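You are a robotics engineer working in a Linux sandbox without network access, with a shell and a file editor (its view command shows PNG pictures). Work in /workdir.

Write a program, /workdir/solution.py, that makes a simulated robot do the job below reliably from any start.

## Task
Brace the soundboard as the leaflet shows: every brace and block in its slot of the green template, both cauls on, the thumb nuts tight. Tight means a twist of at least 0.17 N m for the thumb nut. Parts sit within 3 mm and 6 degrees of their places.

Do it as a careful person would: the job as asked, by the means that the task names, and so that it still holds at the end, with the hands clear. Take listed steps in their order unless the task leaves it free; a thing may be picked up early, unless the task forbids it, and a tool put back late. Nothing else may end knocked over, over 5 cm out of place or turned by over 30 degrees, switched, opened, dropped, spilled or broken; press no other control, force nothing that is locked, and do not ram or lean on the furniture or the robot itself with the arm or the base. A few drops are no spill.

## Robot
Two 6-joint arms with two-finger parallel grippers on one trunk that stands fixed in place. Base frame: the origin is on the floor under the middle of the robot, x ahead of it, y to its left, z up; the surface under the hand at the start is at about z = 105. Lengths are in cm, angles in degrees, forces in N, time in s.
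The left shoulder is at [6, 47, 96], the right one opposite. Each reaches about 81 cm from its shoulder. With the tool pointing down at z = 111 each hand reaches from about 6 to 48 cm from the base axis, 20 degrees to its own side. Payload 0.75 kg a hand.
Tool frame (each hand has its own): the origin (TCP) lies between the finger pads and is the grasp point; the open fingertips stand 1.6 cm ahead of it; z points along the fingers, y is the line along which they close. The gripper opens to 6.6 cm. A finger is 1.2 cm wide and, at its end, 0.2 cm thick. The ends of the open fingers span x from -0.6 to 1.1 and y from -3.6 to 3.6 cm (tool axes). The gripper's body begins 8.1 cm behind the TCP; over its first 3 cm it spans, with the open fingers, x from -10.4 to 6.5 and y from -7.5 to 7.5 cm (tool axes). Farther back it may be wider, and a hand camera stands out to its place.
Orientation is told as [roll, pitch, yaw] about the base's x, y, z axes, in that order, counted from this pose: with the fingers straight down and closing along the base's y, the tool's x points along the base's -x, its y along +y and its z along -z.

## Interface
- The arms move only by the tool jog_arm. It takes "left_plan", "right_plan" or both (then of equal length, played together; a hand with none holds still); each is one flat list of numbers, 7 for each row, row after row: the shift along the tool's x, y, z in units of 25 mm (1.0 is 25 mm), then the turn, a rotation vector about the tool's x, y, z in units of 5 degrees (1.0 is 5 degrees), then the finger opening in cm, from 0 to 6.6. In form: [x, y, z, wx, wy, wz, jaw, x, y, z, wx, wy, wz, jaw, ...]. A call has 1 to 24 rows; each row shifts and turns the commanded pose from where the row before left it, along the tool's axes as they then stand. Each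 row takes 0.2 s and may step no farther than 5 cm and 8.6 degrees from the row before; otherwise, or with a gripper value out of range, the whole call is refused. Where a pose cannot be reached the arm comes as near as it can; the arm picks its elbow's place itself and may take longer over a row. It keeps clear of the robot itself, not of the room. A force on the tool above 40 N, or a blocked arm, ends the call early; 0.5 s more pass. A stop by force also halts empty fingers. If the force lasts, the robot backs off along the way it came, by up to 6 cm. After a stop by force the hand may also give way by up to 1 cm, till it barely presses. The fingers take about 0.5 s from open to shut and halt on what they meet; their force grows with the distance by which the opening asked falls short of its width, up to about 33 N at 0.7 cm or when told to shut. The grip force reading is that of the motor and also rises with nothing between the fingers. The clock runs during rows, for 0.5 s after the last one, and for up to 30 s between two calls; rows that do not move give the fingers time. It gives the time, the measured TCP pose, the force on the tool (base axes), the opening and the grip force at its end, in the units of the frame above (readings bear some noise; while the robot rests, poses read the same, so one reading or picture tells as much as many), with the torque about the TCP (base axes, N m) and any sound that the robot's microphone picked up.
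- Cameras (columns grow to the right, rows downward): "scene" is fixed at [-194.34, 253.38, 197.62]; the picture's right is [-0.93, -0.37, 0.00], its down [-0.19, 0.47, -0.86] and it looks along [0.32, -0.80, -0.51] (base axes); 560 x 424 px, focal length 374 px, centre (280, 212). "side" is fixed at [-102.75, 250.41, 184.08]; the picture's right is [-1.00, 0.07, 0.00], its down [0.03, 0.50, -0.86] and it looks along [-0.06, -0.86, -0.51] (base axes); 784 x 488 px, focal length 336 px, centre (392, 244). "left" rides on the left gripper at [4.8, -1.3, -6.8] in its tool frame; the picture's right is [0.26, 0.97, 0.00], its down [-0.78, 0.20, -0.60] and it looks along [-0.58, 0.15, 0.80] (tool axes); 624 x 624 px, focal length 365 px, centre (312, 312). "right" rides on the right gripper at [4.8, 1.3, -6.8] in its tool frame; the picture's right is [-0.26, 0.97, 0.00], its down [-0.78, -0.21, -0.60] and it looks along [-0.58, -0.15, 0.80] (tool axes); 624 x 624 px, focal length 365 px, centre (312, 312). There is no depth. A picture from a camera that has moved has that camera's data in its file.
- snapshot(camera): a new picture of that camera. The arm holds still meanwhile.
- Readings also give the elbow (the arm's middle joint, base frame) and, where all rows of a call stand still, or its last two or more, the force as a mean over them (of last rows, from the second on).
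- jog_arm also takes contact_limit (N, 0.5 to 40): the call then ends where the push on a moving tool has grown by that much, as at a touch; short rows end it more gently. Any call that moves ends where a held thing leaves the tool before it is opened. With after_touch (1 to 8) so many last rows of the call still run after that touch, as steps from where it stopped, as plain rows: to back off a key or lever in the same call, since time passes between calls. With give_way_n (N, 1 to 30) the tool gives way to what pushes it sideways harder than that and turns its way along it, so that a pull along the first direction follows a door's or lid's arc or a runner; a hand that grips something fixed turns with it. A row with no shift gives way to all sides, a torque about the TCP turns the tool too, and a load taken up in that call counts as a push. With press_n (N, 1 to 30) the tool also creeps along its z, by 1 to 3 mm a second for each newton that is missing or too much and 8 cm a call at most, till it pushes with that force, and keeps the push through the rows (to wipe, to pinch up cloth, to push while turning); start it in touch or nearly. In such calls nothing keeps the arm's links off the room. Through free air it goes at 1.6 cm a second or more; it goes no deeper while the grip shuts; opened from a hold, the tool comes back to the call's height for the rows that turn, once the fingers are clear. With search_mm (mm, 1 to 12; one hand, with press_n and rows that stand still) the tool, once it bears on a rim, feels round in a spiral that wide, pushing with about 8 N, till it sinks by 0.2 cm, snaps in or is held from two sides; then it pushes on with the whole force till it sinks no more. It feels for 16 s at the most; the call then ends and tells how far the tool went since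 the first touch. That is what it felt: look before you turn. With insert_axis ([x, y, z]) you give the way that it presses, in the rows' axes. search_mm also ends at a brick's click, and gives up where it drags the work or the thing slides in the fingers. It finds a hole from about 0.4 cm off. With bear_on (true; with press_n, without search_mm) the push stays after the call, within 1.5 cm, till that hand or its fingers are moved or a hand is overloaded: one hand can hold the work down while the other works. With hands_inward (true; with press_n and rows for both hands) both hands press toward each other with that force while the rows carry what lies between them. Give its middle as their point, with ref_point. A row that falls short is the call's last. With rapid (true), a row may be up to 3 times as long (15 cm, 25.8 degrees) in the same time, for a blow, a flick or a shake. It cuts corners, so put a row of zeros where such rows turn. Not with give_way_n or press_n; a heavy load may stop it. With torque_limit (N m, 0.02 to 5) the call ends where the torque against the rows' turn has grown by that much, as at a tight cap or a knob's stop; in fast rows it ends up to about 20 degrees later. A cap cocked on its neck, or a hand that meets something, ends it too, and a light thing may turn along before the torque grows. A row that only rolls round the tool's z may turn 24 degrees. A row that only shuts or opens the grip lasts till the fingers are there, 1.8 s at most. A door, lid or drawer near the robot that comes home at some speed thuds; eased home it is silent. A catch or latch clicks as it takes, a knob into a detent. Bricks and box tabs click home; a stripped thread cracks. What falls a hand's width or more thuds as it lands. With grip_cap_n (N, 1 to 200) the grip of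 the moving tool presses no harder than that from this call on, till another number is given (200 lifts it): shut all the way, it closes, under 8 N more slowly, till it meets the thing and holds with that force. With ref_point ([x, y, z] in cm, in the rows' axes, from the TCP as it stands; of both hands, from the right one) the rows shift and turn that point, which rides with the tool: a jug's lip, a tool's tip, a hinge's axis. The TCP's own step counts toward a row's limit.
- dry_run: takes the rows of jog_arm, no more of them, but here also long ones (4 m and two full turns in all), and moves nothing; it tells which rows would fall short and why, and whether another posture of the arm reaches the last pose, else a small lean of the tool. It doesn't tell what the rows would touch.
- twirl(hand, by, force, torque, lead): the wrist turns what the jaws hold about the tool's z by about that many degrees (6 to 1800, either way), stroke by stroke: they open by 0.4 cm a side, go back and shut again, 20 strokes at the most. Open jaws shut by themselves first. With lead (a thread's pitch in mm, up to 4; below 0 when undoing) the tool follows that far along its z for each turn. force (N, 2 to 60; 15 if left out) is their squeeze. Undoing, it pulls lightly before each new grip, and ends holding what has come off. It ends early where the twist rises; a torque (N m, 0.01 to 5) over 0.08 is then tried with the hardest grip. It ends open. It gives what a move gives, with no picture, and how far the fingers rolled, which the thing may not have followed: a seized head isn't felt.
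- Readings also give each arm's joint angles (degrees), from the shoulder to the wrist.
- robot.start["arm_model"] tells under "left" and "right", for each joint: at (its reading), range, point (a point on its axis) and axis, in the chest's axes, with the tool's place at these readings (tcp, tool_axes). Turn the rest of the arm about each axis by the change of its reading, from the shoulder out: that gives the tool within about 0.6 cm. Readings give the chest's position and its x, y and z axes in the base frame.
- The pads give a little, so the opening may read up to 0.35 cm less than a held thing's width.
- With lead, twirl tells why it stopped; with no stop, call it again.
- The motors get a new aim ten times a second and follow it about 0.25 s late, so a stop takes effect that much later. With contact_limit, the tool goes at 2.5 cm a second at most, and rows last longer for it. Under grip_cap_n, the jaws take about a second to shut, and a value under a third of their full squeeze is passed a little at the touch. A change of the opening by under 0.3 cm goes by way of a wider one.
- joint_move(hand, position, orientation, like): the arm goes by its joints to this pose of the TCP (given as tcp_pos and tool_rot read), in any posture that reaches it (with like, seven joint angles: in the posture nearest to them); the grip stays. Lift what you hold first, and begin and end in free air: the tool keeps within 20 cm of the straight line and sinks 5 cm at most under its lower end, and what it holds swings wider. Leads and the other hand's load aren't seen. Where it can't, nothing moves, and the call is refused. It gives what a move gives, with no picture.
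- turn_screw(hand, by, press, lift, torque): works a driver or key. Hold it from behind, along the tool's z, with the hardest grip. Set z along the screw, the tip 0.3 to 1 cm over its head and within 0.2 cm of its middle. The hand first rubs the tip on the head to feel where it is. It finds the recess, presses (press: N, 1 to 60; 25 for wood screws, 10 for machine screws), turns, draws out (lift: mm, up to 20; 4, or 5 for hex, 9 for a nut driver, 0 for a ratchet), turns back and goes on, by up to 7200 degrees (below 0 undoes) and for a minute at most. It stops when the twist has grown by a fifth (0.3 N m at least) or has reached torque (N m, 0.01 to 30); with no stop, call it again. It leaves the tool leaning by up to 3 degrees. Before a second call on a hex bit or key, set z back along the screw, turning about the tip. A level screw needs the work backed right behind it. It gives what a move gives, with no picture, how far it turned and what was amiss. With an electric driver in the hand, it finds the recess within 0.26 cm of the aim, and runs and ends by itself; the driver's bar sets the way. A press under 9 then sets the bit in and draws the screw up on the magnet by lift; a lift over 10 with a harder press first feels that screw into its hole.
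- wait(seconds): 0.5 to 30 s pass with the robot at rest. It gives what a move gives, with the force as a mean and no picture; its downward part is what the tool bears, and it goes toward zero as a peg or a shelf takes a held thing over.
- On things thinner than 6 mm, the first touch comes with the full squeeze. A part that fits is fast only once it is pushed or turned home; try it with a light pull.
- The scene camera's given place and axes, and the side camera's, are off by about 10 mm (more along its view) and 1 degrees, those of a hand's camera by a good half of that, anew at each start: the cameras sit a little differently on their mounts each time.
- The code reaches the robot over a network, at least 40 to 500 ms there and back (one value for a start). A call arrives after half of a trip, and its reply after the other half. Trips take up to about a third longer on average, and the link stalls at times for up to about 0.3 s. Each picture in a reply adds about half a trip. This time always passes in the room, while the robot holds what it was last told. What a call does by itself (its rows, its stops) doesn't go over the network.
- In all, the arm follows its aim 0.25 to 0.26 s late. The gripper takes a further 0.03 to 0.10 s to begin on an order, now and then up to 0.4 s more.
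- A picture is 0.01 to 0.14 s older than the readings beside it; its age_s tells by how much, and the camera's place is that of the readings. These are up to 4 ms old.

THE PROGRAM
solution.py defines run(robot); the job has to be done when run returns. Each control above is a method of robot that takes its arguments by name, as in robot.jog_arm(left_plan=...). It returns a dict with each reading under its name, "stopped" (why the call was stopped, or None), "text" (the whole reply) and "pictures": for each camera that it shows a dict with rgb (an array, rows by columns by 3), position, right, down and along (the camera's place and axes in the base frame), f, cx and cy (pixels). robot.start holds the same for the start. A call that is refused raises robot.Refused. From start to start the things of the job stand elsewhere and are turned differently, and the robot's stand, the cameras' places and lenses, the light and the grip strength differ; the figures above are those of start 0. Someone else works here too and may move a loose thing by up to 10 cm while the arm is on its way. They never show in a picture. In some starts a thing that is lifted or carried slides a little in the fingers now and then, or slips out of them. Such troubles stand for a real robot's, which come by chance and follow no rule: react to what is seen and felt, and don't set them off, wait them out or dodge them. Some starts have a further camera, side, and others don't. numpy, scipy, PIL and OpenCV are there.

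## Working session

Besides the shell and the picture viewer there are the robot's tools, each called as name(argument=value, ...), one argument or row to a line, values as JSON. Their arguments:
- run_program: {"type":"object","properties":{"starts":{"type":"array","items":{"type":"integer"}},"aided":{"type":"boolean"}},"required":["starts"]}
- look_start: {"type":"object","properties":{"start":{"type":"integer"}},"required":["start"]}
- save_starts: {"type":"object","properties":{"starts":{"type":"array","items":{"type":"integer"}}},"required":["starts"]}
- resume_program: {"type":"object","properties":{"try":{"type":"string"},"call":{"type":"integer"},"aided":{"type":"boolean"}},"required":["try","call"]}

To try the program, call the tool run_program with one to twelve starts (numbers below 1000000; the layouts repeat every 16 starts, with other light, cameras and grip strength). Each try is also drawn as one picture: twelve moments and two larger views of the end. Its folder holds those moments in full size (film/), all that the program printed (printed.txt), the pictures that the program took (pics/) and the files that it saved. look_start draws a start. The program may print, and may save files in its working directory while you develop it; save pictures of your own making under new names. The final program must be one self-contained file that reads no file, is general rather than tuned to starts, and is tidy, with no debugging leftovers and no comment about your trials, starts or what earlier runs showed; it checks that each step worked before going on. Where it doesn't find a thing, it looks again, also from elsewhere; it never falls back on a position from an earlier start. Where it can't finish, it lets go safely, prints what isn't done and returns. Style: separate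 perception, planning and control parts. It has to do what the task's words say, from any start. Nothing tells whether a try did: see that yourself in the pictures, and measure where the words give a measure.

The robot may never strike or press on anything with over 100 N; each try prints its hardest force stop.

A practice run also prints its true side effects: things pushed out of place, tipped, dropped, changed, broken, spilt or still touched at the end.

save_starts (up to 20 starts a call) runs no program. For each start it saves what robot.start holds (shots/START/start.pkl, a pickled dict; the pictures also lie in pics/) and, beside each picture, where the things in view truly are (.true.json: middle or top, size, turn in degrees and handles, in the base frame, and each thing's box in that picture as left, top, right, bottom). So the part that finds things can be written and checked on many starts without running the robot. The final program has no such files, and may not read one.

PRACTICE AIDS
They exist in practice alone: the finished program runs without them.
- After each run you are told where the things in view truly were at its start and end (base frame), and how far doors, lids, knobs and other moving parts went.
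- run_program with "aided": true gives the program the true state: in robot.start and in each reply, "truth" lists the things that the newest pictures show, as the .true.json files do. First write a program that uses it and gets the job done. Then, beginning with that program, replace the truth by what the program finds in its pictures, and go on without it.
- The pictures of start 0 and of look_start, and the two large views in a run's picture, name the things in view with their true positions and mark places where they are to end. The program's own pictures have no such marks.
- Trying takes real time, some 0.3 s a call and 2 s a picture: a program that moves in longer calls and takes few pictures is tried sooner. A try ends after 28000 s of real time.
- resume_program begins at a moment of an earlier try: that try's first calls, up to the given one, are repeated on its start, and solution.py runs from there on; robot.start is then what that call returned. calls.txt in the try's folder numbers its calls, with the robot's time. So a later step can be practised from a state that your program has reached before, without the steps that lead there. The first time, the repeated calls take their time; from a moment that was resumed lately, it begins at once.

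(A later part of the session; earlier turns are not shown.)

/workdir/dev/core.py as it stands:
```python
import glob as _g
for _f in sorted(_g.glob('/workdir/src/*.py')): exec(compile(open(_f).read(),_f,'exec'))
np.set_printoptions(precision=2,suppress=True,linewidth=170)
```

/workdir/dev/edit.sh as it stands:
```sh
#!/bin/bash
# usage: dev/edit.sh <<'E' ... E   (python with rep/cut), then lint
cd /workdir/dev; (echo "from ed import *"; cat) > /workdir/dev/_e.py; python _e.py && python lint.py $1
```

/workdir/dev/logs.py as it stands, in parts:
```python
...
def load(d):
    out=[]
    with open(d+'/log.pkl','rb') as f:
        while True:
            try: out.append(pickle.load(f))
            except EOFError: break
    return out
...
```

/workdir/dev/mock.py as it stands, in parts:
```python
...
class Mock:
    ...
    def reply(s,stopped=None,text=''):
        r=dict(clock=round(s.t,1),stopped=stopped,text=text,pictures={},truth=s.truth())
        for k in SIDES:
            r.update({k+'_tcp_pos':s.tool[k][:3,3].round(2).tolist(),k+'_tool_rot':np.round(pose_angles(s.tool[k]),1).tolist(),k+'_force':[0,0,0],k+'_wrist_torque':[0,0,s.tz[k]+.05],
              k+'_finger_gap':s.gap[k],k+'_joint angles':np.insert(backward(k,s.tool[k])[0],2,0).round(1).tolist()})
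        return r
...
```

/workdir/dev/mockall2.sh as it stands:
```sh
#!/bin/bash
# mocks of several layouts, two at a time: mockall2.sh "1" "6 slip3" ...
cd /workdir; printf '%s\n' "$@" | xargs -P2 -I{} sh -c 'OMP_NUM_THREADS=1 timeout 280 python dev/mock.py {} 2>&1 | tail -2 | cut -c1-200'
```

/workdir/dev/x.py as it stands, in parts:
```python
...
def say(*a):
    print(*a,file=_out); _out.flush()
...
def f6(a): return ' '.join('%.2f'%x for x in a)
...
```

```bash
cd /workdir; ls runs | tail -30; sed -n 255,297p src/h_hands.py; sed -n 215,240p src/i_job.py; for d in runs/042*/*13[278]* runs/042*13[278]*; do [ -f $d/printed.txt ] && { echo $d; grep -E "proof|screw " $d/printed.txt | head -24 | cut -c1-200; }; done
```

```text
039_start105
039_start106
039_start110
039_start111
039_start96
039_start97
039_start98
040_start121
040_start122
040_start123
040_start124
040_start125
040_start126
040_start127
040_start128
040_start129
040_start130
041_start124
042_start131
042_start132
042_start133
042_start134
042_start135
042_start136
042_start137
042_start138
042_start139
042_start140
042_start145
042_start161
        paint(self.scene.bare, carry(self.scene.board, BOARD_SOLID.corners), 1)
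        arm = self.use(side)
        say(' slide', f6(shift), side, f6(handle[:3, 3]), gdesc(grasp), 'yaw %.1f' % yaw_of(self.scene.board), 't', clock(self))
        self.travel(side, shifted(self.scene.board @ handle @ grasp.tool, 5 * UP), grasp.opening)
        self.look(side)
        tool = self.scene.board @ handle @ grasp.tool
        arm.follow(straight(arm.tool, tool, 1.0))
        arm.settle(tool, 0.2, 2)
        arm.set_jaw(0.0)
        twist = np.clip(yaw_of(inverse(self.scene.home) @ self.scene.board), -4, 4) * (grasp in HANDLE_GRASPS)
        moved = self.drag(arm, shift, twist, grasp.width) if abs(arm.gap - grasp.width) < 0.4 else np.zeros(3)
        arm.let_up()
        arm.set_jaw(grasp.opening)
        self.scene.loosen_board(0.6, 3.0, shifted(self.scene.board, moved))
        arm.follow(straight(arm.tool, shifted(arm.tool, 5 * UP), 1.0))
        self.sight_board_anew(side)

    def centre_on(self, side, nut):
        """Measures where a nut is, from between the open fingers, in case the board has crept."""
        if not self.scene.track_nut(self.look(side), nut):
            raise Setback("the thumb nut isn't on its stud")

    def grip_nut(self, arm, tools):
        """Opens the hand, swings it back along a stroke and shuts it on the nut."""
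        at = np.linalg.norm(difference(arm.tool, tools)[:, 3:], axis=1).argmin()
        if not arm.follow([*tools[at:2:-4], tools[1], tools[0], tools[0]], NUT_OPENING, jaw_first=True, rapid=True):
            raise Setback(arm.stopped)
        arm.anchor()
        if np.linalg.norm(difference(arm.tool, tools[0])[:3]) > 0.3:
            arm.follow([tools[0]])
            arm.settle(tools[0], 0.3, 2)
        say('   grip', f6(carry(arm.tool, (PAD_X, 0, 1.1)) - carry(tools[0], (PAD_X, 0, 1.1))))
        arm.set_jaw(0.0)
        if abs(arm.gap - NUT_GAP) > 0.25:
            raise Setback("the fingers missed the thumb nut")

    def spin_nut(self, arm, nut, sweep):
        """Turns the gripped nut by up to so much. Tells whether it ran freely."""
        quick = tilt_of(arm.tool) > 168 and nut.turned + sweep < NUT_TURN - 150
        angles = np.linspace(0, sweep, int(sweep / (20 if quick else 8)) + 2)[1:]
        arm.follow(turned_about(arm.tool, nut.centre, angles), torque_limit=0.15 if quick else 0.1, rapid=bool(quick))
        return not arm.stopped and arm.torque[2] < SNUG

        scene = self.scene
        self.return_handle(number)
        berth = plan_berth(scene, number, [n for n in SLOT_PLACES if n > number])
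        say(' berth', number, berth)
        if berth is None:
            return True
        way = (berth - scene.board[:3, 3]) @ scene.home[:3, :3]
        if abs(way[1]) > 1 and not scene.cauls():
            seat = max(CAUL_PLACES, key=lambda n: min(ease_at(scene, n), 1) + PLACES[n][1][:3, 3] @ unit(way) / 100)
            if not self.attempt(self.advance, seat, [], tries=6):
                return False
        self.attempt(self.move_board, berth, 0.9, tries=2)
        self.return_handle(number)
        return can_fill(scene, number)

    def return_handle(self, number):
        """Takes the cauls off the board where a slot is yet to be filled."""
        for caul in self.scene.cauls() * (number in SLOT_PLACES):
            self.shunt(caul, self.scene.board[:3, 3], [])

    def fasten(self, number):
        """Puts a nut on a stud, unless one is there, and tightens it."""
        return self.fill(number) and self.attempt(lambda: self.screw_down(self.scene.occupant(number)))

    def fasten_all(self):
        """Tightens the nuts, the near ones first. Tightening one end of a caul may slacken the other, which is tried again."""
runs/042_start132
runs/042_start137
runs/042_start138
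```

```bash
cd /workdir; ls runs/042_start132; for s in 132 137 138; do echo == $s; cat runs/042_start$s/*.txt runs/042_start$s/*.log 2>/dev/null | grep -aE "proof|screw " | head -22 | cut -c1-170; done
```

```text
calls.txt
drawn.pkl
fail.pkl
film
film.png
log.pkl
n0.pkl
n1.pkl
n2.pkl
n3.pkl
notes.txt
p0.pkl
p1.pkl
p10.pkl
p11.pkl
p12.pkl
p13.pkl
p14.pkl
p2.pkl
p3.pkl
p4.pkl
p5.pkl
p6.pkl
p7.pkl
p8.pkl
p9.pkl
pics
printed.txt
s1.pkl
solution.py
survey.pkl
== 132
 screw 15 left 280 lean 0 t 1193.0
   proof 0.00 0.12 0.22 0.32 0.22 0.23 0.26 0.13 0.09 0.06 0.17 0.23
   proof 0.04 0.06 0.11 0.15 0.24 0.24 0.23 0.22 0.07 0.12 0.09 0.23
   proof 0.14 0.09 0.01 0.13 0.15 0.31 0.16 0.24 0.18 0.05 0.09 0.14
   proof 0.09 0.20 0.07 0.16 0.26 0.29 0.22 0.23 0.21 0.07 0.14 0.16
   proof 0.23 0.15 0.09 0.10 0.19 0.27 0.20 0.17 0.13 0.11 0.12 0.11
   proof 0.13 0.06 0.17 0.07 0.12 0.19 0.24 0.26 0.14 0.17 0.10 0.09
 screw 15 left 280 lean 0 t 1428.1
   proof 0.16 0.11 0.12 0.08 0.20 0.25 0.22 0.23 0.16 0.11 0.15 0.03
   proof 0.15 0.18 0.17 0.12 0.15 0.15 0.33 0.19 0.21 0.07 0.10 -0.02
   proof 0.15 0.15 0.17 0.11 0.14 0.26 0.32 0.26 0.21 0.12 0.15 0.05
   proof 0.21 0.13 0.06 0.14 0.10 0.22 0.34 0.32 0.18 0.11 0.22 0.10
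   proof 0.25 0.14 0.17 0.14 0.02 0.12 0.30 0.33 0.22 0.13 0.09 0.13
   proof 0.20 0.20 0.15 0.16 0.02 0.12 0.26 0.21 0.18 0.22 0.11 0.14
   proof 0.19 0.19 0.12 0.11 0.09 0.17 0.25 0.30 0.18 0.21 0.17 0.11
   proof 0.22 0.24 0.14 0.17 0.02 0.12 0.17 0.32 0.24 0.24 0.14 0.11
   proof 0.22 0.20 0.14 0.18 0.12 0.12 0.22 0.31 0.28 0.27 0.20 0.07
 screw 15 left 280 lean 0 t 1660.1
   proof 0.29 0.20 0.22 0.14 0.12 0.11 0.14 0.35 0.23 0.22 0.16 0.09
   proof 0.28 0.23 0.17 0.19 0.14 0.05 0.18 0.24 0.20 0.19 0.19 0.12
   proof 0.30 0.22 0.23 0.17 0.12 0.07 0.18 0.20 0.22 0.28 0.20 0.18
   proof 0.26 0.28 0.12 0.20 0.09 -0.02 0.18 0.25 0.25 0.21 0.19 0.10
== 137
 screw 15 left 280 lean 0 t 850.5
   proof 0.13 0.22 0.25 0.24 0.22 0.16 0.10 0.08 0.08 0.17 0.28 0.33
   proof 0.06 0.11 0.20 0.29 0.27 0.16 0.16 0.12 0.01 0.09 0.24 0.25
   proof 0.03 0.08 0.17 0.21 0.23 0.19 0.18 0.10 0.09 0.09 0.22 0.32
   proof 0.07 0.01 0.14 0.25 0.26 0.22 0.15 0.08 0.04 0.08 0.18 0.32
   proof 0.05 0.02 0.09 0.22 0.29 0.25 0.19 0.11 0.13 0.17 0.20 0.31
   proof 0.02 0.11 0.04 0.16 0.27 0.19 0.18 0.12 0.07 0.04 0.06 0.22
   proof 0.03 0.05 0.03 0.15 0.24 0.24 0.17 0.04 0.08 0.19 0.12 0.28
   proof 0.05 0.04 0.05 0.14 0.21 0.26 0.19 0.09 0.18 0.16 0.13 0.08
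 screw 15 left 280 lean 0 t 1068.0
   proof 0.10 0.10 0.08 0.16 0.26 0.28 0.29 0.17 0.10 0.10 0.24 -0.05
   proof 0.17 0.12 0.05 0.12 0.24 0.26 0.19 0.24 0.17 0.04 0.16 0.09
   proof 0.18 0.10 0.09 0.11 0.22 0.29 0.19 0.23 0.16 0.13 0.14 0.16
   proof 0.15 0.07 0.05 0.13 0.22 0.31 0.26 0.18 0.14 0.12 0.10 0.15
   proof 0.12 0.10 0.11 0.11 0.21 0.28 0.25 0.16 0.17 0.10 0.03 0.14
   proof 0.20 0.14 0.14 0.09 0.19 0.33 0.20 0.25 0.14 0.16 0.08 0.09
   proof 0.15 0.17 0.08 0.08 0.17 0.31 0.30 0.21 0.17 0.12 0.05 0.13
   proof 0.12 0.16 0.13 0.07 0.16 0.28 0.27 0.21 0.15 0.10 0.10 0.07
   proof 0.16 0.18 0.09 0.12 0.18 0.27 0.24 0.20 0.18 0.16 0.07 0.11
 screw 15 left 280 lean 0 t 1250.7
   proof 0.11 0.06 0.10 0.07 0.15 0.25 0.21 0.21 0.17 0.12 0.09 0.15
   proof 0.13 0.12 0.06 0.02 0.17 0.25 0.27 0.23 0.15 0.16 0.06 0.04
== 138
 screw 15 left 280 lean 0 t 1031.0
   proof 0.12 0.07 0.08 0.16 0.29 0.29 0.24 0.27 0.21 0.13 0.07 0.12
   proof 0.22 0.13 0.13 0.07 0.19 0.24 0.28 0.26 0.25 0.20 0.14 0.05
   proof 0.20 0.13 0.15 0.13 0.13 0.20 0.29 0.21 0.22 0.18 0.16 0.07
   proof 0.23 0.18 0.15 0.15 0.13 0.21 0.28 0.28 0.25 0.23 0.12 0.12
 screw 15 left 280 lean 0 t 1243.4
   proof 0.25 0.22 0.17 0.18 0.13 0.19 0.25 0.27 0.26 0.23 0.20 0.08
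   proof 0.25 0.26 0.17 0.12 0.13 0.14 0.25 0.32 0.31 0.26 0.19 0.15
   proof 0.30 0.19 0.22 0.13 0.13 0.05 0.21 0.32 0.29 0.24 0.23 0.18
   proof 0.28 0.29 0.24 0.22 0.16 0.12 0.15 0.24 0.34 0.27 0.23 ok
 screw 17 right 280 lean 0 t 1362.5
   proof 0.11 0.20 0.17 0.28 0.23 0.29 0.24 0.20 0.13 0.12 0.05 0.12
   proof 0.10 0.16 0.01 0.09 0.22 0.26 0.26 0.19 0.14 0.16 0.14 0.20
   proof 0.12 0.14 0.04 0.12 0.20 0.27 0.29 0.15 0.18 0.11 0.01 0.16
   proof 0.11 0.15 0.04 0.11 0.19 0.27 0.22 0.23 0.20 0.08 0.14 0.15
   proof 0.16 0.12 0.16 -0.02 0.15 0.27 0.22 0.21 0.20 0.20 0.13 0.19
   proof 0.15 0.22 0.08 0.12 0.11 0.21 0.24 0.25 0.25 0.13 0.16 0.24
 screw 17 right 280 lean 0 t 1588.5
   proof 0.15 0.20 0.06 0.06 0.12 0.20 0.29 0.20 0.19 0.18 0.08 0.18
   proof 0.17 0.19 0.09 0.08 0.10 0.12 0.25 0.18 0.22 0.13 0.14 0.13
   proof 0.19 0.17 0.06 0.13 0.11 0.18 0.30 0.28 0.20 0.18 0.18 0.12
   proof 0.14 0.22 0.19 0.11 0.09 0.22 0.29 0.27 0.28 0.17 0.05 0.16
```

```bash
cd /workdir; dev/edit.sh <<'E'
rep('h', '''        The reading includes the joints' friction. The nearer it is to that, the more steps it has to last.
''', '''        The reading includes the joints' friction. So a nut that only reads snug is turned on for half a stroke more,
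        which either tightens it further or lets the pads slip, at all the twist that the grip can give.
''')
rep('h', '''            if any(sum(twist > level for twist in twists) >= steps for level, steps in ((TIGHT, 1), (FIRM, 2), (SNUG, 7))):
''', '''            if twists[-1] > TIGHT or sum(twist > FIRM for twist in twists) >= 2:
''')
rep('h', '''        say('   proof', f6(twists))
        return False
''', '''        say('   proof', f6(twists))
        return sum(twist > SNUG for twist in twists) >= 2 and max(twists[:len(twists) // 2 + 1]) > SNUG
''')
E
cp solution.py dev/sol_wrapper_last.py; python dev/build.py solution.py; python dev/lint.py; wc solution.py; grep -n "say(\|dump(\|open(\|pickle\|truth" solution.py | head; python -c "import solution; print(solution.run)"
cat runs/04[02]_start*/notes.txt | grep -a "proof" | grep -av " ok" | awk '{m=0;c=0;s=0;for(i=2;i<=NF;i++){if($i>m)m=$i; if($i>0.22)c++; s+=$i}; if(s/(NF-1)<0.115) print m,c,s/(NF-1)}' | sort -n | tail -12
```

```text
ok
undefined set()
unused {'__post_init__'}
3029 lines; longest 145
UNDEFINED say stray_guesses
UNDEFINED say learn_board
UNDEFINED f6 learn_board
UNDEFINED say learn_board
UNDEFINED say track
UNDEFINED f6 track
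UNDEFINED f6 track
UNDEFINED say track_nut
UNDEFINED f6 track_nut
UNDEFINED say misfit_in_place
UNDEFINED f6 misfit_in_place
UNDEFINED say complete_survey
UNDEFINED f6 complete_survey
UNDEFINED f6 complete_survey
UNDEFINED say search_board
UNDEFINED f6 search_board
UNDEFINED say shut_on
UNDEFINED f6 shut_on
UNDEFINED say shut_on
UNDEFINED f6 shut_on
UNDEFINED say steady
UNDEFINED gdesc steady
UNDEFINED clock steady
UNDEFINED say steady
UNDEFINED full steady
UNDEFINED say check_hold
UNDEFINED f6 check_hold
UNDEFINED say work
UNDEFINED f6 work
UNDEFINED live work
UNDEFINED say release
UNDEFINED f6 release
UNDEFINED say release
UNDEFINED f6 release
UNDEFINED say hover
UNDEFINED f6 hover
UNDEFINED say mesh
UNDEFINED f6 mesh
UNDEFINED full mesh
UNDEFINED say seat
UNDEFINED say drag
UNDEFINED f6 drag
UNDEFINED f6 drag
UNDEFINED board_truth drag
UNDEFINED full drag
UNDEFINED say slide_board
UNDEFINED f6 slide_board
UNDEFINED f6 slide_board
UNDEFINED gdesc slide_board
UNDEFINED clock slide_board
UNDEFINED say grip_nut
UNDEFINED f6 grip_nut
UNDEFINED say prove_tight
UNDEFINED f6 prove_tight
UNDEFINED say prove_tight
UNDEFINED f6 prove_tight
UNDEFINED say screw_down
UNDEFINED clock screw_down
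UNDEFINED say screw_down
UNDEFINED live screw_down
UNDEFINED board_truth screw_down
UNDEFINED say attempt
UNDEFINED clock attempt
UNDEFINED say find_notch
UNDEFINED say take
UNDEFINED f6 take
UNDEFINED clock take
UNDEFINED gdesc <genexpr>
UNDEFINED say confirm
UNDEFINED true_offset confirm
UNDEFINED say berth_for
UNDEFINED dump fasten_all
UNDEFINED dump fill_all
UNDEFINED dump brace
UNDEFINED dump brace
ok
  3028  18369 152196 solution.py
<function run at 0x7f5bdf264720>
0.13 0 0.0783333
0.15 0 0.0691667
```

```bash
cd /workdir; SOL=/workdir/solution.py timeout 150 dev/mockall2.sh 4 2>&1 | tail -8
```

```text
The soundboard is braced.
mock 4 60s real clock 1717 unplaced [] nuts [2201, 2202, 2202, 2200] board [-2.9 -0.4] []
```

```bash
cd /workdir; for d in runs/039_start97 runs/042_start161 runs/042_start131 runs/042_start140; do tail -1 $d/calls.txt | cut -c1-100; done; grep -n "def attempt" -A32 src/i_job.py; sed -n '/def brace/,$p' src/i_job.py; grep -n "clock" src/*.py | grep -v "say(" | head; grep -n "def clock" -A4 dev/*.py | head
```

```text
1785 3328.2 s jog_arm
2161 3437.5 s jog_arm
1053 1860.0 s jog_arm
1607 2517.7 s jog_arm
16:    def attempt(self, step, *arguments, tries=4):
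17-        """Repeats a step till it reports success, tidying up after each setback. Tells whether it succeeded."""
18-        trouble = None
19-        for _ in range(tries):
20-            try:
21-                if trouble:
22-                    self.recover(trouble)
23-                trouble = None
24-                if step(*arguments):
25-                    return True
26-            except FAULTS as setback:
27-                say('SETBACK', repr(setback), clock(self), '' if isinstance(setback, Setback) else __import__('traceback').format_exc())
28-                print("Setback:", setback)
29-                trouble = setback
30-        if trouble:
31-            self.recover(trouble)
32-        return False
33-
34-    def back_off(self, side):
35-        """Lifts a hand clear of what is under it. Gives the part that has slipped out of it, if one has."""
36-        arm, load = self.arms[side], self.loads[side]
37-        slipped = load and arm.gap < load.grasp.width - 0.45 and load.part
38-        if load:
39-            load.part.pose = arm.tool @ load.hold
40-        if slipped:
41-            self.loads[side] = None
42-        if side == self.steadying:
43-            self.steadying = None
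44-        if arm.tool[2, 3] < 92:
45-            if not self.loads[side]:
46-                arm.relax()
47-                arm.set_jaw(min(6.6, max(arm.jaw, arm.gap + 1.0)))
48-            arm.follow(straight(arm.tool, within_reach(self.calibration, side, shifted(arm.tool, 4 * UP)), 1.0))
    def brace(self):
        """Does the job, step by step."""
        if self.attempt(self.take_stock):
            dump(self, 'survey')
            self.attempt(self.draw_board)
            dump(self, 'drawn')
            self.assemble()

    def assemble(self):
        """Fills the slots, puts the cauls on and tightens the nuts. The board goes back in any case."""
        if self.fill_all(SLOT_PLACES) and self.fill_all(CAUL_PLACES):
            self.fasten_all()
        self.attempt(self.return_board, tries=3)

    def clear_hands(self):
        """Sets down what the hands still hold and draws them back."""
        for side in SIDES:
            if self.loads[side]:
                self.set_aside(side)
            self.rest(side)
        return True

    def undone(self):
        """What is left to do, in words."""
        left = [f"{kind.name} not in place" for n, (kind, _) in enumerate(PLACES) if not self.scene.occupant(n)]
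        left += ["thumb nut not tight" for p in self.scene.parts if p.placed and p.kind is NUT and not p.tight]
        if self.scene.home is not None and np.linalg.norm(difference(self.scene.home, self.scene.board)[:3]) > 4.5:
            left.append("board not back in place")
        return left


def run(robot):
    job = Job(robot)
    try:
        job.brace()
    except FAULTS as setback:
        print("Stopped:", setback)
    try:
        job.attempt(job.clear_hands)
    except FAULTS as setback:
        print("The hands couldn't be drawn back:", setback)
    print("Not done: " + "; ".join(job.undone()) if job.undone() else "The soundboard is braced.")
src/a_geometry.py:100:    """The pose turned clockwise about the vertical through a point."""
src/e_planning.py:265:    """The widest clockwise sweep by which a hand can turn a nut on this seat: tool poses, 5 degrees apart."""
src/h_hands.py:227:        The wrist is twisted clockwise by so much meanwhile.
dev/x.py:57:def clock(rig): return rig.arms['left'].robot.last['clock']
dev/x.py-58-_dump,_restore=dump,restore
dev/x.py-59-def dump(rig,name):
dev/x.py-60-    _dump(rig,name); d=pickle.load(open(name+'.pkl','rb'))
dev/x.py-61-    d['loads']={s:l and (rig.scene.parts.index(l.part),l.grasp.__dict__,l.hold,l.refuge) for s,l in rig.loads.items()}
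```

```bash
cd /workdir; sed -n 1,15p src/i_job.py; grep -n "class \|self.last\|def note\|def call\|def read" src/f_control.py; sed -n '/^class Link/,/^class Arm/p' src/f_control.py | head -60
```

```text
# ======================================================================================
# The job
# ======================================================================================

SLOT_PLACES, CAUL_PLACES, NUT_PLACES = ([n for n, (kind, _) in enumerate(PLACES) if kind.family in families]
                                        for families in (("brace", "block"), ("caul",), ("nut",)))
MOST_STAGES = 30            # of one move of the board
FAULTS = (Setback, ValueError, LookupError, cv2.error)      # the last three come from a picture that can't be made sense of


class Job(Hands):
    """Works through the leaflet, looking again and retrying where a step fails."""

11:class Setback(Exception):
15:class Lost(Setback):
23:def read_pose(position, angles):
40:class Arm:
57:    def read(self, reply):
```

```bash
cd /workdir; sed -n 40,75p src/f_control.py
```

```text
class Arm:
    """One arm, moved through true tool poses.

    A joint rests behind its command by an amount that depends on the way it last turned; each command is led by that.
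    """

    def __init__(self, robot, side, calibration):
        self.robot, self.side, self.calibration = robot, side, calibration
        self.read(robot.start)
        self.command = forward(side, self.joints)
        self.command_known = False
        self.aim = self.joints
        self.rising = np.zeros(6, bool)
        self.trim = np.zeros(6)
        self.jaw = 6.6
        self.stopped = None

    def read(self, reply):
        def value(name):
            return np.array(reply[f"{self.side}_{name}"])

        self.joints = refined_joints(self.side, np.delete(value("joint angles"), 2), read_pose(value("tcp_pos"), value("tool_rot")))
        self.gap, self.force, self.torque = float(value("finger_gap")), value("force"), value("wrist_torque")
        self.stopped = reply.get("stopped")

    @property
    def tool(self):
        return self.calibration.tool(self.side, self.joints)

    def lag(self, joints):
        """By how much each joint comes to rest above its command."""
        _, wrist, tool = arm_chain(self.side, joints)
        outward = (wrist - shoulder(self.side)) * (1, 1, 0)
        reach, overhang = np.linalg.norm(outward), unit(outward) @ tool[:3, 2]
        rising = np.array([-0.17, 0.3, 0.02 + 0.5 * overhang, -0.13, -0.22, -0.17])
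        falling = np.array([0.1, 0.3 + 0.034 * reach, 0.82 + 0.75 * overhang, 0.17, 0.12, 0.13])
```

```bash
cd /workdir; dev/edit.sh <<'E' | tail -3
rep('f', '''        self.stopped = reply.get("stopped")
''', '''        self.stopped, self.time = reply.get("stopped"), float(reply["clock"])
''')
rep('i', '''MOST_STAGES = 30            # of one move of the board
''', '''MOST_STAGES = 30            # of one move of the board
PATIENCE = 4200             # s, after which a step that fails is no longer repeated
''')
rep('i', '''                trouble = setback
        if trouble:
''', '''                trouble = setback
            if max(arm.time for arm in self.arms.values()) > PATIENCE:
                break
        if trouble:
''')
E
python dev/build.py solution.py; python - <<'E'
import pickle,glob
s=pickle.load(open(sorted(glob.glob('shots/*/start.pkl'))[0],'rb')); print(s['clock'])
import sys; sys.path.insert(0,'.'); import solution
class R: start=s
j=solution.Job(R()); print([a.time for a in j.arms.values()])
E
grep -n "clock" dev/mock.py | head -3; grep -n "\.read(" solution.py; grep -n "self.time" solution.py
```

```text
UNDEFINED dump brace
UNDEFINED dump brace
ok
undefined set()
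unused {'__post_init__'}
3032 lines; longest 145
0.0
[0.0, 0.0]
38:        r=dict(clock=round(s.t,1),stopped=stopped,text=text,pictures={},truth=s.truth())
166:    finally: print('mock',lay,'%.0fs real'%(time.time()-t),'clock %.0f'%m.t,'unplaced',[p.kind.name for p in m.parts if p.slot is None],'nuts',[round(p.angle) for p in m.parts if p.kind is NUT],'board',(m.board-m.home)[:2,3].round(1),m.troubles)
2015:        self.read(robot.start)
2080:                self.read(reply)
2099:                self.read(self.robot.joint_move(hand=self.side, position=command[:3, 3].tolist(),
2030:        self.stopped, self.time = reply.get("stopped"), float(reply["clock"])
```

run_program(
  starts=[146,147,148,149,150,151,152,153,154,155],
)

```text
start 146: the program ran to its end; ended at 1751 s after 958 calls; force stops 0; side effects: none; picture: runs/043_start146/film.png
truly, at the start (base frame, cm): lower cross brace middle [57.1, 47.1, 80.8], turned 159.0 degrees; upper cross brace middle [49.6, 31.8, 80.8], turned -1.0 degrees; long tone bar middle [32.3, 38.4, 80.6], turned 99.0 degrees; short tone bar middle [41.9, 36.5, 80.6], turned -164.0 degrees; shoulder bar middle [55.9, 23.2, 80.8], turned 6.0 degrees; finger brace middle [72.2, 30.0, 80.6], turned -135.0 degrees; short brace middle [72.3, 25.3, 80.6], turned -173.0 degrees; short brace middle [67.6, -46.7, 80.6], turned 23.0 degrees; finger brace middle [39.2, 43.9, 80.6], turned -157.0 degrees; short brace middle [35.4, 26.1, 80.6], turned -43.0 degrees; neck block middle [46.2, -58.3, 83.0], turned 116.0 degrees; tail block middle [51.6, -46.3, 83.2], turned 83.0 degrees; walnut caul middle [48.8, -31.1, 80.7], turned -2.0 degrees; walnut caul middle [47.9, -36.3, 80.7], turned 3.0 degrees; thumb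 nut middle [65.2, -42.5, 80.7], turned 97.0 degrees; bracing board middle [50.0, -3.0, 83.3], turned -90.0 degrees
truly, at the end (base frame, cm): lower cross brace middle [45.2, -2.0, 83.1], turned -44.0 degrees; upper cross brace middle [49.1, -2.6, 83.1], turned -134.0 degrees; long tone bar middle [45.9, 6.5, 82.9], turned 160.0 degrees; short tone bar middle [49.4, 10.1, 82.9], turned 160.0 degrees; shoulder bar middle [47.7, -16.4, 83.1], turned 1.0 degrees; finger brace middle [41.2, -4.3, 82.9], turned -134.0 degrees; short brace middle [42.7, -13.3, 82.9], turned -89.0 degrees; short brace middle [52.7, -13.2, 82.9], turned 91.0 degrees; finger brace middle [53.8, -4.1, 82.9], turned 136.0 degrees; short brace middle [56.7, 0.1, 82.9], turned -44.0 degrees; short brace middle [38.3, -0.2, 82.9], turned 46.0 degrees; neck block middle [47.8, -20.5, 85.3], turned 91.0 degrees; tail block middle [47.2, 15.6, 85.5], turned -89.0 degrees; walnut caul middle [47.7, -16.5, 84.6], turned 1.0 degrees; walnut caul middle [47.5, -4.3, 84.6], turned 1.0 degrees; thumb nut middle [61.4, -4.0, 86.0], turned 96.0 degrees
Setback: the short brace isn't where it was
The soundboard is braced.

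start 147: the program ran to its end; ended at 2800 s after 1461 calls; force stops 0; side effects: none; picture: runs/043_start147/film.png
truly, at the start (base frame, cm): lower cross brace middle [48.0, 20.3, 80.8], turned -3.0 degrees; upper cross brace middle [47.4, 24.8, 80.8], turned -1.0 degrees; long tone bar middle [62.3, 39.7, 80.6], turned 174.0 degrees; short tone bar middle [72.4, 29.3, 80.6], turned -57.0 degrees; shoulder bar middle [48.7, 40.1, 80.8], turned -90.0 degrees; finger brace middle [41.6, 29.9, 80.6], turned -161.0 degrees; short brace middle [40.5, 37.7, 80.6], turned -155.0 degrees; short brace middle [42.7, -52.8, 80.6], turned -12.0 degrees; finger brace middle [33.6, 40.9, 80.6], turned -36.0 degrees; short brace middle [31.4, 20.6, 80.6], turned 88.0 degrees; short brace middle [72.1, -36.7, 80.6], turned -44.0 degrees; neck block middle [32.5, -47.1, 83.0], turned 73.0 degrees; tail block middle [65.4, -49.1, 83.2], turned 148.0 degrees; walnut caul middle [51.3, -36.5, 80.7], turned 2.0 degrees; walnut caul middle [49.5, -40.8, 80.7], turned 0.0 degrees; thumb nut middle [75.0, -52.1, 80.7], turned 94.0 degrees
truly, at the end (base frame, cm): lower cross brace middle [44.7, -7.1, 83.1], turned -45.0 degrees; upper cross brace middle [48.5, -7.8, 83.1], turned -135.0 degrees; long tone bar middle [45.5, 1.4, 82.9], turned 159.0 degrees; short tone bar middle [49.1, 4.9, 82.9], turned -21.0 degrees; shoulder bar middle [46.9, -21.5, 83.1], turned -180.0 degrees; finger brace middle [53.3, -9.4, 82.9], turned -45.0 degrees; short brace middle [56.1, -5.1, 82.9], turned -45.0 degrees; short brace middle [37.7, -5.1, 82.9], turned 45.0 degrees; finger brace middle [40.5, -9.4, 82.9], turned -135.0 degrees; short brace middle [51.9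, -18.3, 82.9], turned 90.0 degrees; short brace middle [41.9, -18.3, 82.9], turned 90.0 degrees; neck block middle [46.9, -25.6, 85.3], turned 90.0 degrees; tail block middle [46.9, 10.5, 85.5], turned -90.0 degrees; walnut caul middle [47.1, -9.4, 84.6], turned 0.0 degrees; walnut caul middle [49.3, -40.0, 81.1], turned -1.0 degrees; thumb nut middle [42.2, -56.9, 80.7], turned 122.0 degrees
Setback: stopped in row 8 (right hand): the held thing left the tool; the commanded pose is now the measured one
Setback: the caul isn't where it was
Setback: the caul isn't where it was
Setback: no caul is to be seen
Setback: no caul is to be seen
Setback: no caul is to be seen
Setback: no caul is to be seen
Setback: no caul is to be seen
Setback: no caul is to be seen
Setback: no caul is to be seen
Setback: no caul is to be seen
Setback: no caul is to be seen
Setback: no caul is to be seen
Not done: caul not in place; thumb nut not in place; thumb nut not in place; thumb nut not in place; thumb nut not in place

start 148: the program ran to its end; ended at 1713 s after 965 calls; force stops 0; side effects: none; picture: runs/043_start148/film.png
truly, at the start (base frame, cm): lower cross brace middle [48.2, 33.1, 80.8], turned 1.0 degrees; upper cross brace middle [52.3, 38.0, 80.8], turned 5.0 degrees; long tone bar middle [35.1, 52.2, 80.6], turned -85.0 degrees; short tone bar middle [46.8, 57.6, 80.6], turned 102.0 degrees; shoulder bar middle [43.5, 42.5, 80.8], turned 0.0 degrees; finger brace middle [78.9, 38.5, 80.6], turned -30.0 degrees; short brace middle [60.0, 54.6, 80.6], turned -66.0 degrees; short brace middle [63.0, -32.4, 80.6], turned 13.0 degrees; finger brace middle [41.3, 47.8, 80.6], turned -115.0 degrees; short brace middle [76.1, 53.2, 80.6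], turned -94.0 degrees; neck block middle [43.3, -51.0, 83.0], turned 82.0 degrees; tail block middle [77.8, -19.6, 83.2], turned 11.0 degrees; walnut caul middle [49.3, -19.6, 80.7], turned 3.0 degrees; walnut caul middle [52.8, -26.4, 80.7], turned -4.0 degrees; thumb nut middle [61.4, -45.9, 80.7], turned 85.0 degrees; thumb nut middle [37.8, -36.9, 80.7], turned 78.0 degrees
truly, at the end (base frame, cm): lower cross brace middle [44.7, 7.3, 83.1], turned -45.0 degrees; upper cross brace middle [48.6, 6.6, 83.1], turned -135.0 degrees; long tone bar middle [45.6, 15.8, 82.9], turned 159.0 degrees; short tone bar middle [49.2, 19.3, 82.9], turned -21.0 degrees; shoulder bar middle [46.9, -7.2, 83.1], turned 0.0 degrees; finger brace middle [40.7, 5.1, 82.9], turned -135.0 degrees; short brace middle [56.2, 9.3, 82.9], turned -45.0 degrees; short brace middle [37.8, 9.2, 82.9], turned 45.0 degrees; finger brace middle [53.3, 5.0, 82.9], turned 135.0 degrees; short brace middle [42.0, -3.9, 82.9], turned 90.0 degrees; short brace middle [52.0, -4.0, 82.9], turned -90.0 degrees; neck block middle [47.0, -11.2, 85.3], turned -90.0 degrees; tail block middle [47.0, 24.8, 85.5], turned 90.0 degrees; walnut caul middle [47.0, -7.1, 84.6], turned 0.0 degrees; walnut caul middle [46.9, 5.0, 84.6], turned 0.0 degrees; thumb nut middle [60.8, 5.0, 86.0], turned -43.0 degrees
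Setback: the tail block isn't where it was
The soundboard is braced.

start 149: the program ran to its end; ended at 1443 s after 786 calls; force stops 0; side effects: none; picture: runs/043_start149/film.png
truly, at the start (base frame, cm): lower cross brace middle [49.3, 36.2, 80.8], turned 1.0 degrees; upper cross brace middle [52.8, 32.6, 80.8], turned 0.0 degrees; long tone bar middle [52.5, 50.0, 80.6], turned 170.0 degrees; short tone bar middle [65.5, 42.9, 80.6], turned 93.0 degrees; shoulder bar middle [45.7, 42.2, 80.8], turned 3.0 degrees; finger brace middle [67.6, 54.1, 80.6], turned -109.0 degrees; short brace middle [38.5, 49.2, 80.6], turned -89.0 degrees; finger brace middle [34.4, 52.4, 80.6], turned -120.0 degrees; short brace middle [60.4, 44.1, 80.6], turned -68.0 degrees; neck block middle [33.8, -44.9, 83.0], turned 83.0 degrees; tail block middle [55.2, -37.3, 83.2], turned 65.0 degrees; walnut caul middle [54.6, -20.6, 80.7], turned -1.0 degrees; walnut caul middle [60.0, -27.0, 80.7], turned -2.0 degrees; thumb nut middle [67.2, -32.0, 80.7], turned 168.0 degrees; thumb nut middle [31.0, -22.4, 80.7], turned 121.0 degrees; thumb nut middle [32.5, -39.6, 80.7], turned 120.0 degrees
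truly, at the end (base frame, cm): lower cross brace middle [45.8, 7.2, 83.1], turned -43.0 degrees; upper cross brace middle [40.3, -8.0, 83.1], turned -90.0 degrees; short tone bar middle [65.5, 42.9, 80.6], turned 93.0 degrees; shoulder bar middle [45.7, 42.2, 80.8], turned 3.0 degrees; short brace middle [44.7, -33.0, 80.6], turned 115.0 degrees; short brace middle [63.4, -38.3, 80.6], turned -31.0 degrees; neck block middle [33.8, -44.9, 83.0], turned 83.0 degrees; tail block middle [55.2, -37.3, 83.2], turned 65.0 degrees; walnut caul middle [54.6, -20.6, 80.7], turned -1.0 degrees; walnut caul middle [60.0, -27.0, 80.7], turned -2.0 degrees; thumb nut middle [67.2, -32.0, 80.7], turned 168.0 degrees; thumb nut middle [31.0, -22.4, 80.7], turned 121.0 degrees; thumb nut middle [46.5, -44.7, 80.7], turned -122.0 degrees; thumb nut middle [32.5, -39.6, 80.7], turned 120.0 degrees
Setback: stopped in row 9 (right hand): the held thing left the tool; the commanded pose is now the measured one
Setback: no upper cross brace is to be seen
Setback: no upper cross brace is to be seen
Setback: no upper cross brace is to be seen
Setback: no upper cross brace is to be seen
Setback: no upper cross brace is to be seen
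Setback: no upper cross brace is to be seen
Setback: no upper cross brace is to be seen
Setback: no upper cross brace is to be seen
Setback: no upper cross brace is to be seen
Setback: no upper cross brace is to be seen
Not done: upper cross brace not in place; long tone bar not in place; short tone bar not in place; shoulder bar not in place; finger brace not in place; finger brace not in place; short brace not in place; short brace not in place; short brace not in place; short brace not in place; neck block not in place; tail block not in place; caul not in place; caul not in place; thumb nut not in place; thumb nut not in place; thumb nut not in place; thumb nut not in place

start 150: the program ran to its end; ended at 2002 s after 1103 calls; force stops 0; side effects: none; picture: runs/043_start150/film.png
truly, at the start (base frame, cm): lower cross brace middle [65.9, 34.0, 80.8], turned 172.0 degrees; upper cross brace middle [53.3, 39.4, 80.8], turned -1.0 degrees; long tone bar middle [53.8, 51.3, 80.6], turned -14.0 degrees; short tone bar middle [78.7, 44.9, 80.6], turned -123.0 degrees; shoulder bar middle [48.4, 43.5, 80.8], turned 3.0 degrees; finger brace middle [62.9, 59.8, 80.6], turned -14.0 degrees; finger brace middle [47.2, 58.6, 80.6], turned 146.0 degrees; neck block middle [38.1, -39.2, 83.0], turned 155.0 degrees; tail block middle [73.6, -48.1, 83.2], turned -161.0 degrees; walnut caul middle [54.2, -19.2, 80.7], turned -2.0 degrees; walnut caul middle [55.2, -24.3, 80.7], turned 1.0 degrees; thumb nut middle [37.5, -28.6, 80.7], turned -177.0 degrees; thumb nut middle [64.5, -30.0, 80.7], turned -146.0 degrees; thumb nut middle [76.7, -31.3, 80.7], turned -132.0 degrees; bracing board middle [55.0, 7.0, 83.3], turned -90.0 degrees
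truly, at the end (base frame, cm): lower cross brace middle [49.8, 7.2, 83.1], turned -41.0 degrees; upper cross brace middle [53.7, 6.7, 83.1], turned -131.0 degrees; long tone bar middle [50.1, 15.7, 82.9], turned -17.0 degrees; short tone bar middle [53.5, 19.4, 82.9], turned 163.0 degrees; shoulder bar middle [53.0, -7.1, 83.1], turned 3.0 degrees; finger brace middle [58.6, 5.4, 82.9], turned -41.0 degrees; short brace middle [47.8, -4.2, 82.9], turned 93.0 degrees; short brace middle [57.8, -3.6, 82.9], turned -86.0 degrees; finger brace middle [45.9, 4.7, 82.9], turned 49.0 degrees; short brace middle [61.2, 9.8, 82.9], turned -41.0 degrees; short brace middle [42.8, 8.7, 82.9], turned -132.0 degrees; neck block middle [53.3, -11.2, 85.3], turned 94.0 degrees; tail block middle [51.0, 24.8, 85.5], turned -86.0 degrees; walnut caul middle [52.9, -7.2, 84.6], turned 4.0 degrees; walnut caul middle [52.2, 4.9, 84.6], turned 4.0 degrees; thumb nut middle [39.3, -8.0, 86.0], turned 43.0 degrees
Setback: the neck block has caught on something
The soundboard is braced.

start 151: the program ran to its end; ended at 1850 s after 1095 calls; force stops 0; side effects: none; picture: runs/043_start151/film.png
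truly, at the start (base frame, cm): lower cross brace middle [55.6, 28.8, 80.8], turned 1.0 degrees; upper cross brace middle [72.4, 49.9, 80.8], turned -14.0 degrees; long tone bar middle [46.0, 46.0, 80.6], turned 54.0 degrees; short tone bar middle [44.4, 34.0, 80.6], turned -6.0 degrees; shoulder bar middle [48.5, 37.5, 80.8], turned 0.0 degrees; finger brace middle [75.5, 41.5, 80.6], turned 174.0 degrees; short brace middle [65.4, 33.1, 80.6], turned 22.0 degrees; finger brace middle [57.2, 57.1, 80.6], turned -2.0 degrees; neck block middle [73.6, -27.3, 83.0], turned -148.0 degrees; tail block middle [35.6, -32.2, 83.2], turned 166.0 degrees; walnut caul middle [52.1, -24.3, 80.7], turned -1.0 degrees; walnut caul middle [54.4, -35.4, 80.7], turned 3.0 degrees; thumb nut middle [46.2, -43.0, 80.7], turned -21.0 degrees; thumb nut middle [53.2, -42.4, 80.7], turned -78.0 degrees; bracing board middle [55.0, 2.0, 83.3], turned -90.0 degrees
truly, at the end (base frame, cm): lower cross brace middle [49.7, 3.1, 83.1], turned -46.0 degrees; upper cross brace middle [53.5, 2.3, 83.1], turned -136.0 degrees; long tone bar middle [50.7, 11.6, 82.9], turned -22.0 degrees; short tone bar middle [54.3, 15.1, 82.9], turned -22.0 degrees; shoulder bar middle [51.7, -11.4, 83.1], turned 179.0 degrees; finger brace middle [45.5, 0.9, 82.9], turned 44.0 degrees; short brace middle [61.2, 4.8, 82.9], turned -46.0 degrees; short brace middle [46.8, -8.1, 82.9], turned 89.0 degrees; finger brace middle [58.2, 0.7, 82.9], turned -46.0 degrees; short brace middle [42.8, 5.1, 82.9], turned -136.0 degrees; short brace middle [56.7, -8.3, 82.9], turned -91.0 degrees; neck block middle [51.6, -15.4, 85.3], turned -91.0 degrees; tail block middle [52.2, 20.6, 85.5], turned -91.0 degrees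; walnut caul middle [51.6, -11.4, 84.6], turned -1.0 degrees; walnut caul middle [51.8, 0.8, 84.6], turned -1.0 degrees; thumb nut middle [38.1, 1.1, 86.0], turned 22.0 degrees
The soundboard is braced.

start 152: the program ran to its end; ended at 1939 s after 1055 calls; force stops 0; side effects: none; picture: runs/043_start152/film.png
truly, at the start (base frame, cm): lower cross brace middle [53.7, 33.3, 80.8], turned 6.0 degrees; upper cross brace middle [66.5, 57.6, 80.8], turned 166.0 degrees; long tone bar middle [38.5, 60.5, 80.6], turned 44.0 degrees; short tone bar middle [50.1, 49.0, 80.6], turned -11.0 degrees; shoulder bar middle [45.9, 44.8, 80.8], turned -3.0 degrees; finger brace middle [33.6, 47.6, 80.6], turned -74.0 degrees; short brace middle [63.8, 42.4, 80.6], turned -61.0 degrees; short brace middle [69.1, -36.4, 80.6], turned -160.0 degrees; finger brace middle [52.3, 41.2, 80.6], turned -2.0 degrees; short brace middle [75.0, 37.5, 80.6], turned -84.0 degrees; short brace middle [77.6, -34.8, 80.6], turned 161.0 degrees; neck block middle [51.2, -35.2, 83.0], turned -99.0 degrees; tail block middle [35.4, -30.4, 83.2], turned 50.0 degrees; walnut caul middle [50.0, -18.6, 80.7], turned -1.0 degrees; walnut caul middle [61.3, -26.0, 80.7], turned 10.0 degrees; thumb nut middle [30.5, -19.7, 80.7], turned 75.0 degrees
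truly, at the end (base frame, cm): lower cross brace middle [45.7, 7.6, 83.1], turned -46.0 degrees; upper cross brace middle [49.5, 6.9, 83.1], turned -136.0 degrees; long tone bar middle [46.6, 16.1, 82.9], turned -22.0 degrees; short tone bar middle [50.3, 19.6, 82.9], turned -22.0 degrees; shoulder bar middle [47.8, -6.9, 83.1], turned -1.0 degrees; finger brace middle [41.7, 5.4, 82.9], turned -136.0 degrees; short brace middle [57.2, 9.5, 82.9], turned -46.0 degrees; short brace middle [38.8, 9.6, 82.9], turned -136.0 degrees; finger brace middle [54.3, 5.2, 82.9], turned -46.0 degrees; short brace middle [42.9, -3.5, 82.9], turned -91.0 degrees; short brace middle [52.9, -3.8, 82.9], turned -91.0 degrees; neck block middle [47.8, -10.9, 85.3], turned -91.0 degrees; tail block middle [48.2, 25.2, 85.5], turned -91.0 degrees; walnut caul middle [47.8, -6.9, 84.6], turned 179.0 degrees; walnut caul middle [47.9, 5.4, 84.6], turned -1.0 degrees; thumb nut middle [34.1, -6.7, 86.0], turned 41.0 degrees
Setback: the short brace didn't go into its place
The soundboard is braced.

start 153: the program ran to its end; ended at 1999 s after 1041 calls; force stops 0; side effects: none; picture: runs/043_start153/film.png
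truly, at the start (base frame, cm): lower cross brace middle [48.7, 34.0, 80.8], turned 0.0 degrees; upper cross brace middle [56.0, 58.1, 80.8], turned -28.0 degrees; long tone bar middle [40.1, 46.1, 80.6], turned -1.0 degrees; short tone bar middle [41.0, 57.0, 80.6], turned -90.0 degrees; shoulder bar middle [46.9, 41.9, 80.8], turned -8.0 degrees; finger brace middle [64.1, 38.4, 80.6], turned 163.0 degrees; short brace middle [64.5, 47.8, 80.6], turned -78.0 degrees; short brace middle [39.8, -41.8, 80.6], turned -13.0 degrees; finger brace middle [34.1, 51.0, 80.6], turned -162.0 degrees; short brace middle [70.3, 45.1, 80.6], turned 58.0 degrees; short brace middle [58.8, -48.1, 80.6], turned -151.0 degrees; neck block middle [40.0, -35.5, 83.0], turned -94.0 degrees; tail block middle [56.7, -34.2, 83.2], turned 152.0 degrees; walnut caul middle [48.2, -20.3, 80.7], turned -3.0 degrees; walnut caul middle [44.6, -26.5, 80.7], turned 5.0 degrees; thumb nut middle [34.4, -40.7, 80.7], turned 177.0 degrees
truly, at the end (base frame, cm): lower cross brace middle [44.8, 7.2, 83.1], turned -46.0 degrees; upper cross brace middle [48.7, 6.4, 83.1], turned -136.0 degrees; long tone bar middle [45.8, 15.6, 82.9], turned -22.0 degrees; short tone bar middle [49.4, 19.0, 82.9], turned 158.0 degrees; shoulder bar middle [46.9, -7.4, 83.1], turned -1.0 degrees; finger brace middle [40.8, 4.9, 82.9], turned 44.0 degrees; short brace middle [56.3, 8.9, 82.9], turned -46.0 degrees; short brace middle [37.9, 9.1, 82.9], turned 44.0 degrees; finger brace middle [53.4, 4.7, 82.9], turned 134.0 degrees; short brace middle [42.0, -4.1, 82.9], turned -91.0 degrees; short brace middle [52.0, -4.2, 82.9], turned 89.0 degrees; neck block middle [46.9, -11.4, 85.3], turned -91.0 degrees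; tail block middle [47.3, 24.6, 85.5], turned -91.0 degrees; walnut caul middle [47.0, 4.7, 84.6], turned -1.0 degrees; walnut caul middle [46.9, -7.4, 84.6], turned -1.0 degrees; thumb nut middle [33.3, 5.0, 86.0], turned -178.0 degrees
Setback: the short brace didn't go into its place
The soundboard is braced.

start 154: the program ran to its end; ended at 2245 s after 1113 calls; force stops 0; side effects: none; picture: runs/043_start154/film.png
truly, at the start (base frame, cm): lower cross brace middle [49.5, 27.6, 80.8], turned -3.0 degrees; upper cross brace middle [51.9, 34.2, 80.8], turned 2.0 degrees; long tone bar middle [47.8, 44.5, 80.6], turned -3.0 degrees; short tone bar middle [71.8, 43.8, 80.6], turned 95.0 degrees; shoulder bar middle [43.6, 37.7, 80.8], turned -1.0 degrees; finger brace middle [65.6, 45.2, 80.6], turned 40.0 degrees; short brace middle [30.6, 29.3, 80.6], turned 54.0 degrees; short brace middle [50.2, -40.2, 80.6], turned -176.0 degrees; finger brace middle [34.1, 45.2, 80.6], turned 1.0 degrees; short brace middle [66.4, 28.8, 80.6], turned -108.0 degrees; short brace middle [73.6, -30.0, 80.6], turned 80.0 degrees; neck block middle [41.5, -41.8, 83.0], turned -122.0 degrees; tail block middle [62.5, -43.3, 83.2], turned -138.0 degrees; walnut caul middle [50.0, -23.4, 80.7], turned -1.0 degrees; walnut caul middle [51.1, -31.4, 80.7], turned -2.0 degrees; thumb nut middle [31.6, -24.4, 80.7], turned -90.0 degrees
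truly, at the end (base frame, cm): lower cross brace middle [44.6, 3.4, 83.1], turned -46.0 degrees; upper cross brace middle [48.4, 2.6, 83.1], turned -136.0 degrees; long tone bar middle [45.6, 11.8, 82.9], turned -22.0 degrees; short tone bar middle [49.2, 15.3, 82.9], turned 158.0 degrees; shoulder bar middle [46.7, -11.1, 83.1], turned 179.0 degrees; finger brace middle [40.4, 1.1, 82.9], turned -136.0 degrees; short brace middle [56.0, 5.2, 82.9], turned 134.0 degrees; short brace middle [37.7, 5.5, 82.9], turned -136.0 degrees; finger brace middle [53.2, 0.9, 82.9], turned -46.0 degrees; short brace middle [51.7, -8.0, 82.9], turned -91.0 degrees; short brace middle [41.7, -7.8, 82.9], turned 89.0 degrees; neck block middle [46.6, -15.2, 85.3], turned -91.0 degrees; tail block middle [47.1, 20.9, 85.5], turned -91.0 degrees; walnut caul middle [46.8, -11.1, 84.6], turned -1.0 degrees; walnut caul middle [46.8, 1.0, 84.6], turned -1.0 degrees; thumb nut middle [33.1, 1.2, 86.0], turned -127.0 degrees
The soundboard is braced.

start 155: the program ran to its end; ended at 1884 s after 979 calls; force stops 0; side effects: none; picture: runs/043_start155/film.png
truly, at the start (base frame, cm): lower cross brace middle [50.1, 24.6, 80.8], turned 0.0 degrees; upper cross brace middle [46.4, 51.4, 80.8], turned 18.0 degrees; long tone bar middle [41.2, 35.9, 80.6], turned 3.0 degrees; short tone bar middle [63.5, 34.2, 80.6], turned 75.0 degrees; shoulder bar middle [41.1, 31.0, 80.8], turned -11.0 degrees; finger brace middle [70.1, 22.1, 80.6], turned 176.0 degrees; short brace middle [54.1, 29.0, 80.6], turned -30.0 degrees; finger brace middle [40.6, 42.2, 80.6], turned -99.0 degrees; neck block middle [37.8, -45.6, 83.0], turned -18.0 degrees; tail block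 middle [36.9, -56.6, 83.2], turned -23.0 degrees; walnut caul middle [53.1, -29.6, 80.7], turned -1.0 degrees; walnut caul middle [48.0, -34.7, 80.7], turned 0.0 degrees; thumb nut middle [49.4, -59.7, 80.7], turned -110.0 degrees; thumb nut middle [31.8, -43.5, 80.7], turned -151.0 degrees; bracing board middle [50.0, -3.0, 83.3], turned -90.0 degrees
truly, at the end (base frame, cm): lower cross brace middle [45.1, -2.0, 83.1], turned -44.0 degrees; upper cross brace middle [49.0, -2.7, 83.1], turned -134.0 degrees; long tone bar middle [45.9, 6.5, 82.9], turned -20.0 degrees; short tone bar middle [49.4, 10.1, 82.9], turned 160.0 degrees; shoulder bar middle [47.5, -16.5, 83.1], turned -179.0 degrees; finger brace middle [41.1, -4.3, 82.9], turned 46.0 degrees; short brace middle [56.5, 0.1, 82.9], turned -44.0 degrees; short brace middle [38.2, -0.1, 82.9], turned 46.0 degrees; finger brace middle [53.7, -4.2, 82.9], turned -44.0 degrees; short brace middle [42.5, -13.3, 82.9], turned 91.0 degrees; short brace middle [52.5, -13.3, 82.9], turned -89.0 degrees; neck block middle [47.6, -20.5, 85.3], turned -89.0 degrees; tail block middle [47.2, 15.6, 85.5], turned 91.0 degrees; walnut caul middle [47.7, -16.4, 84.6], turned 0.0 degrees; walnut caul middle [47.5, -4.2, 84.6], turned 0.0 degrees; thumb nut middle [33.8, -16.6, 86.0], turned -160.0 degrees
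Setback: the upper cross brace isn't where it was
Setback: the upper cross brace isn't where it was
The soundboard is braced.
```

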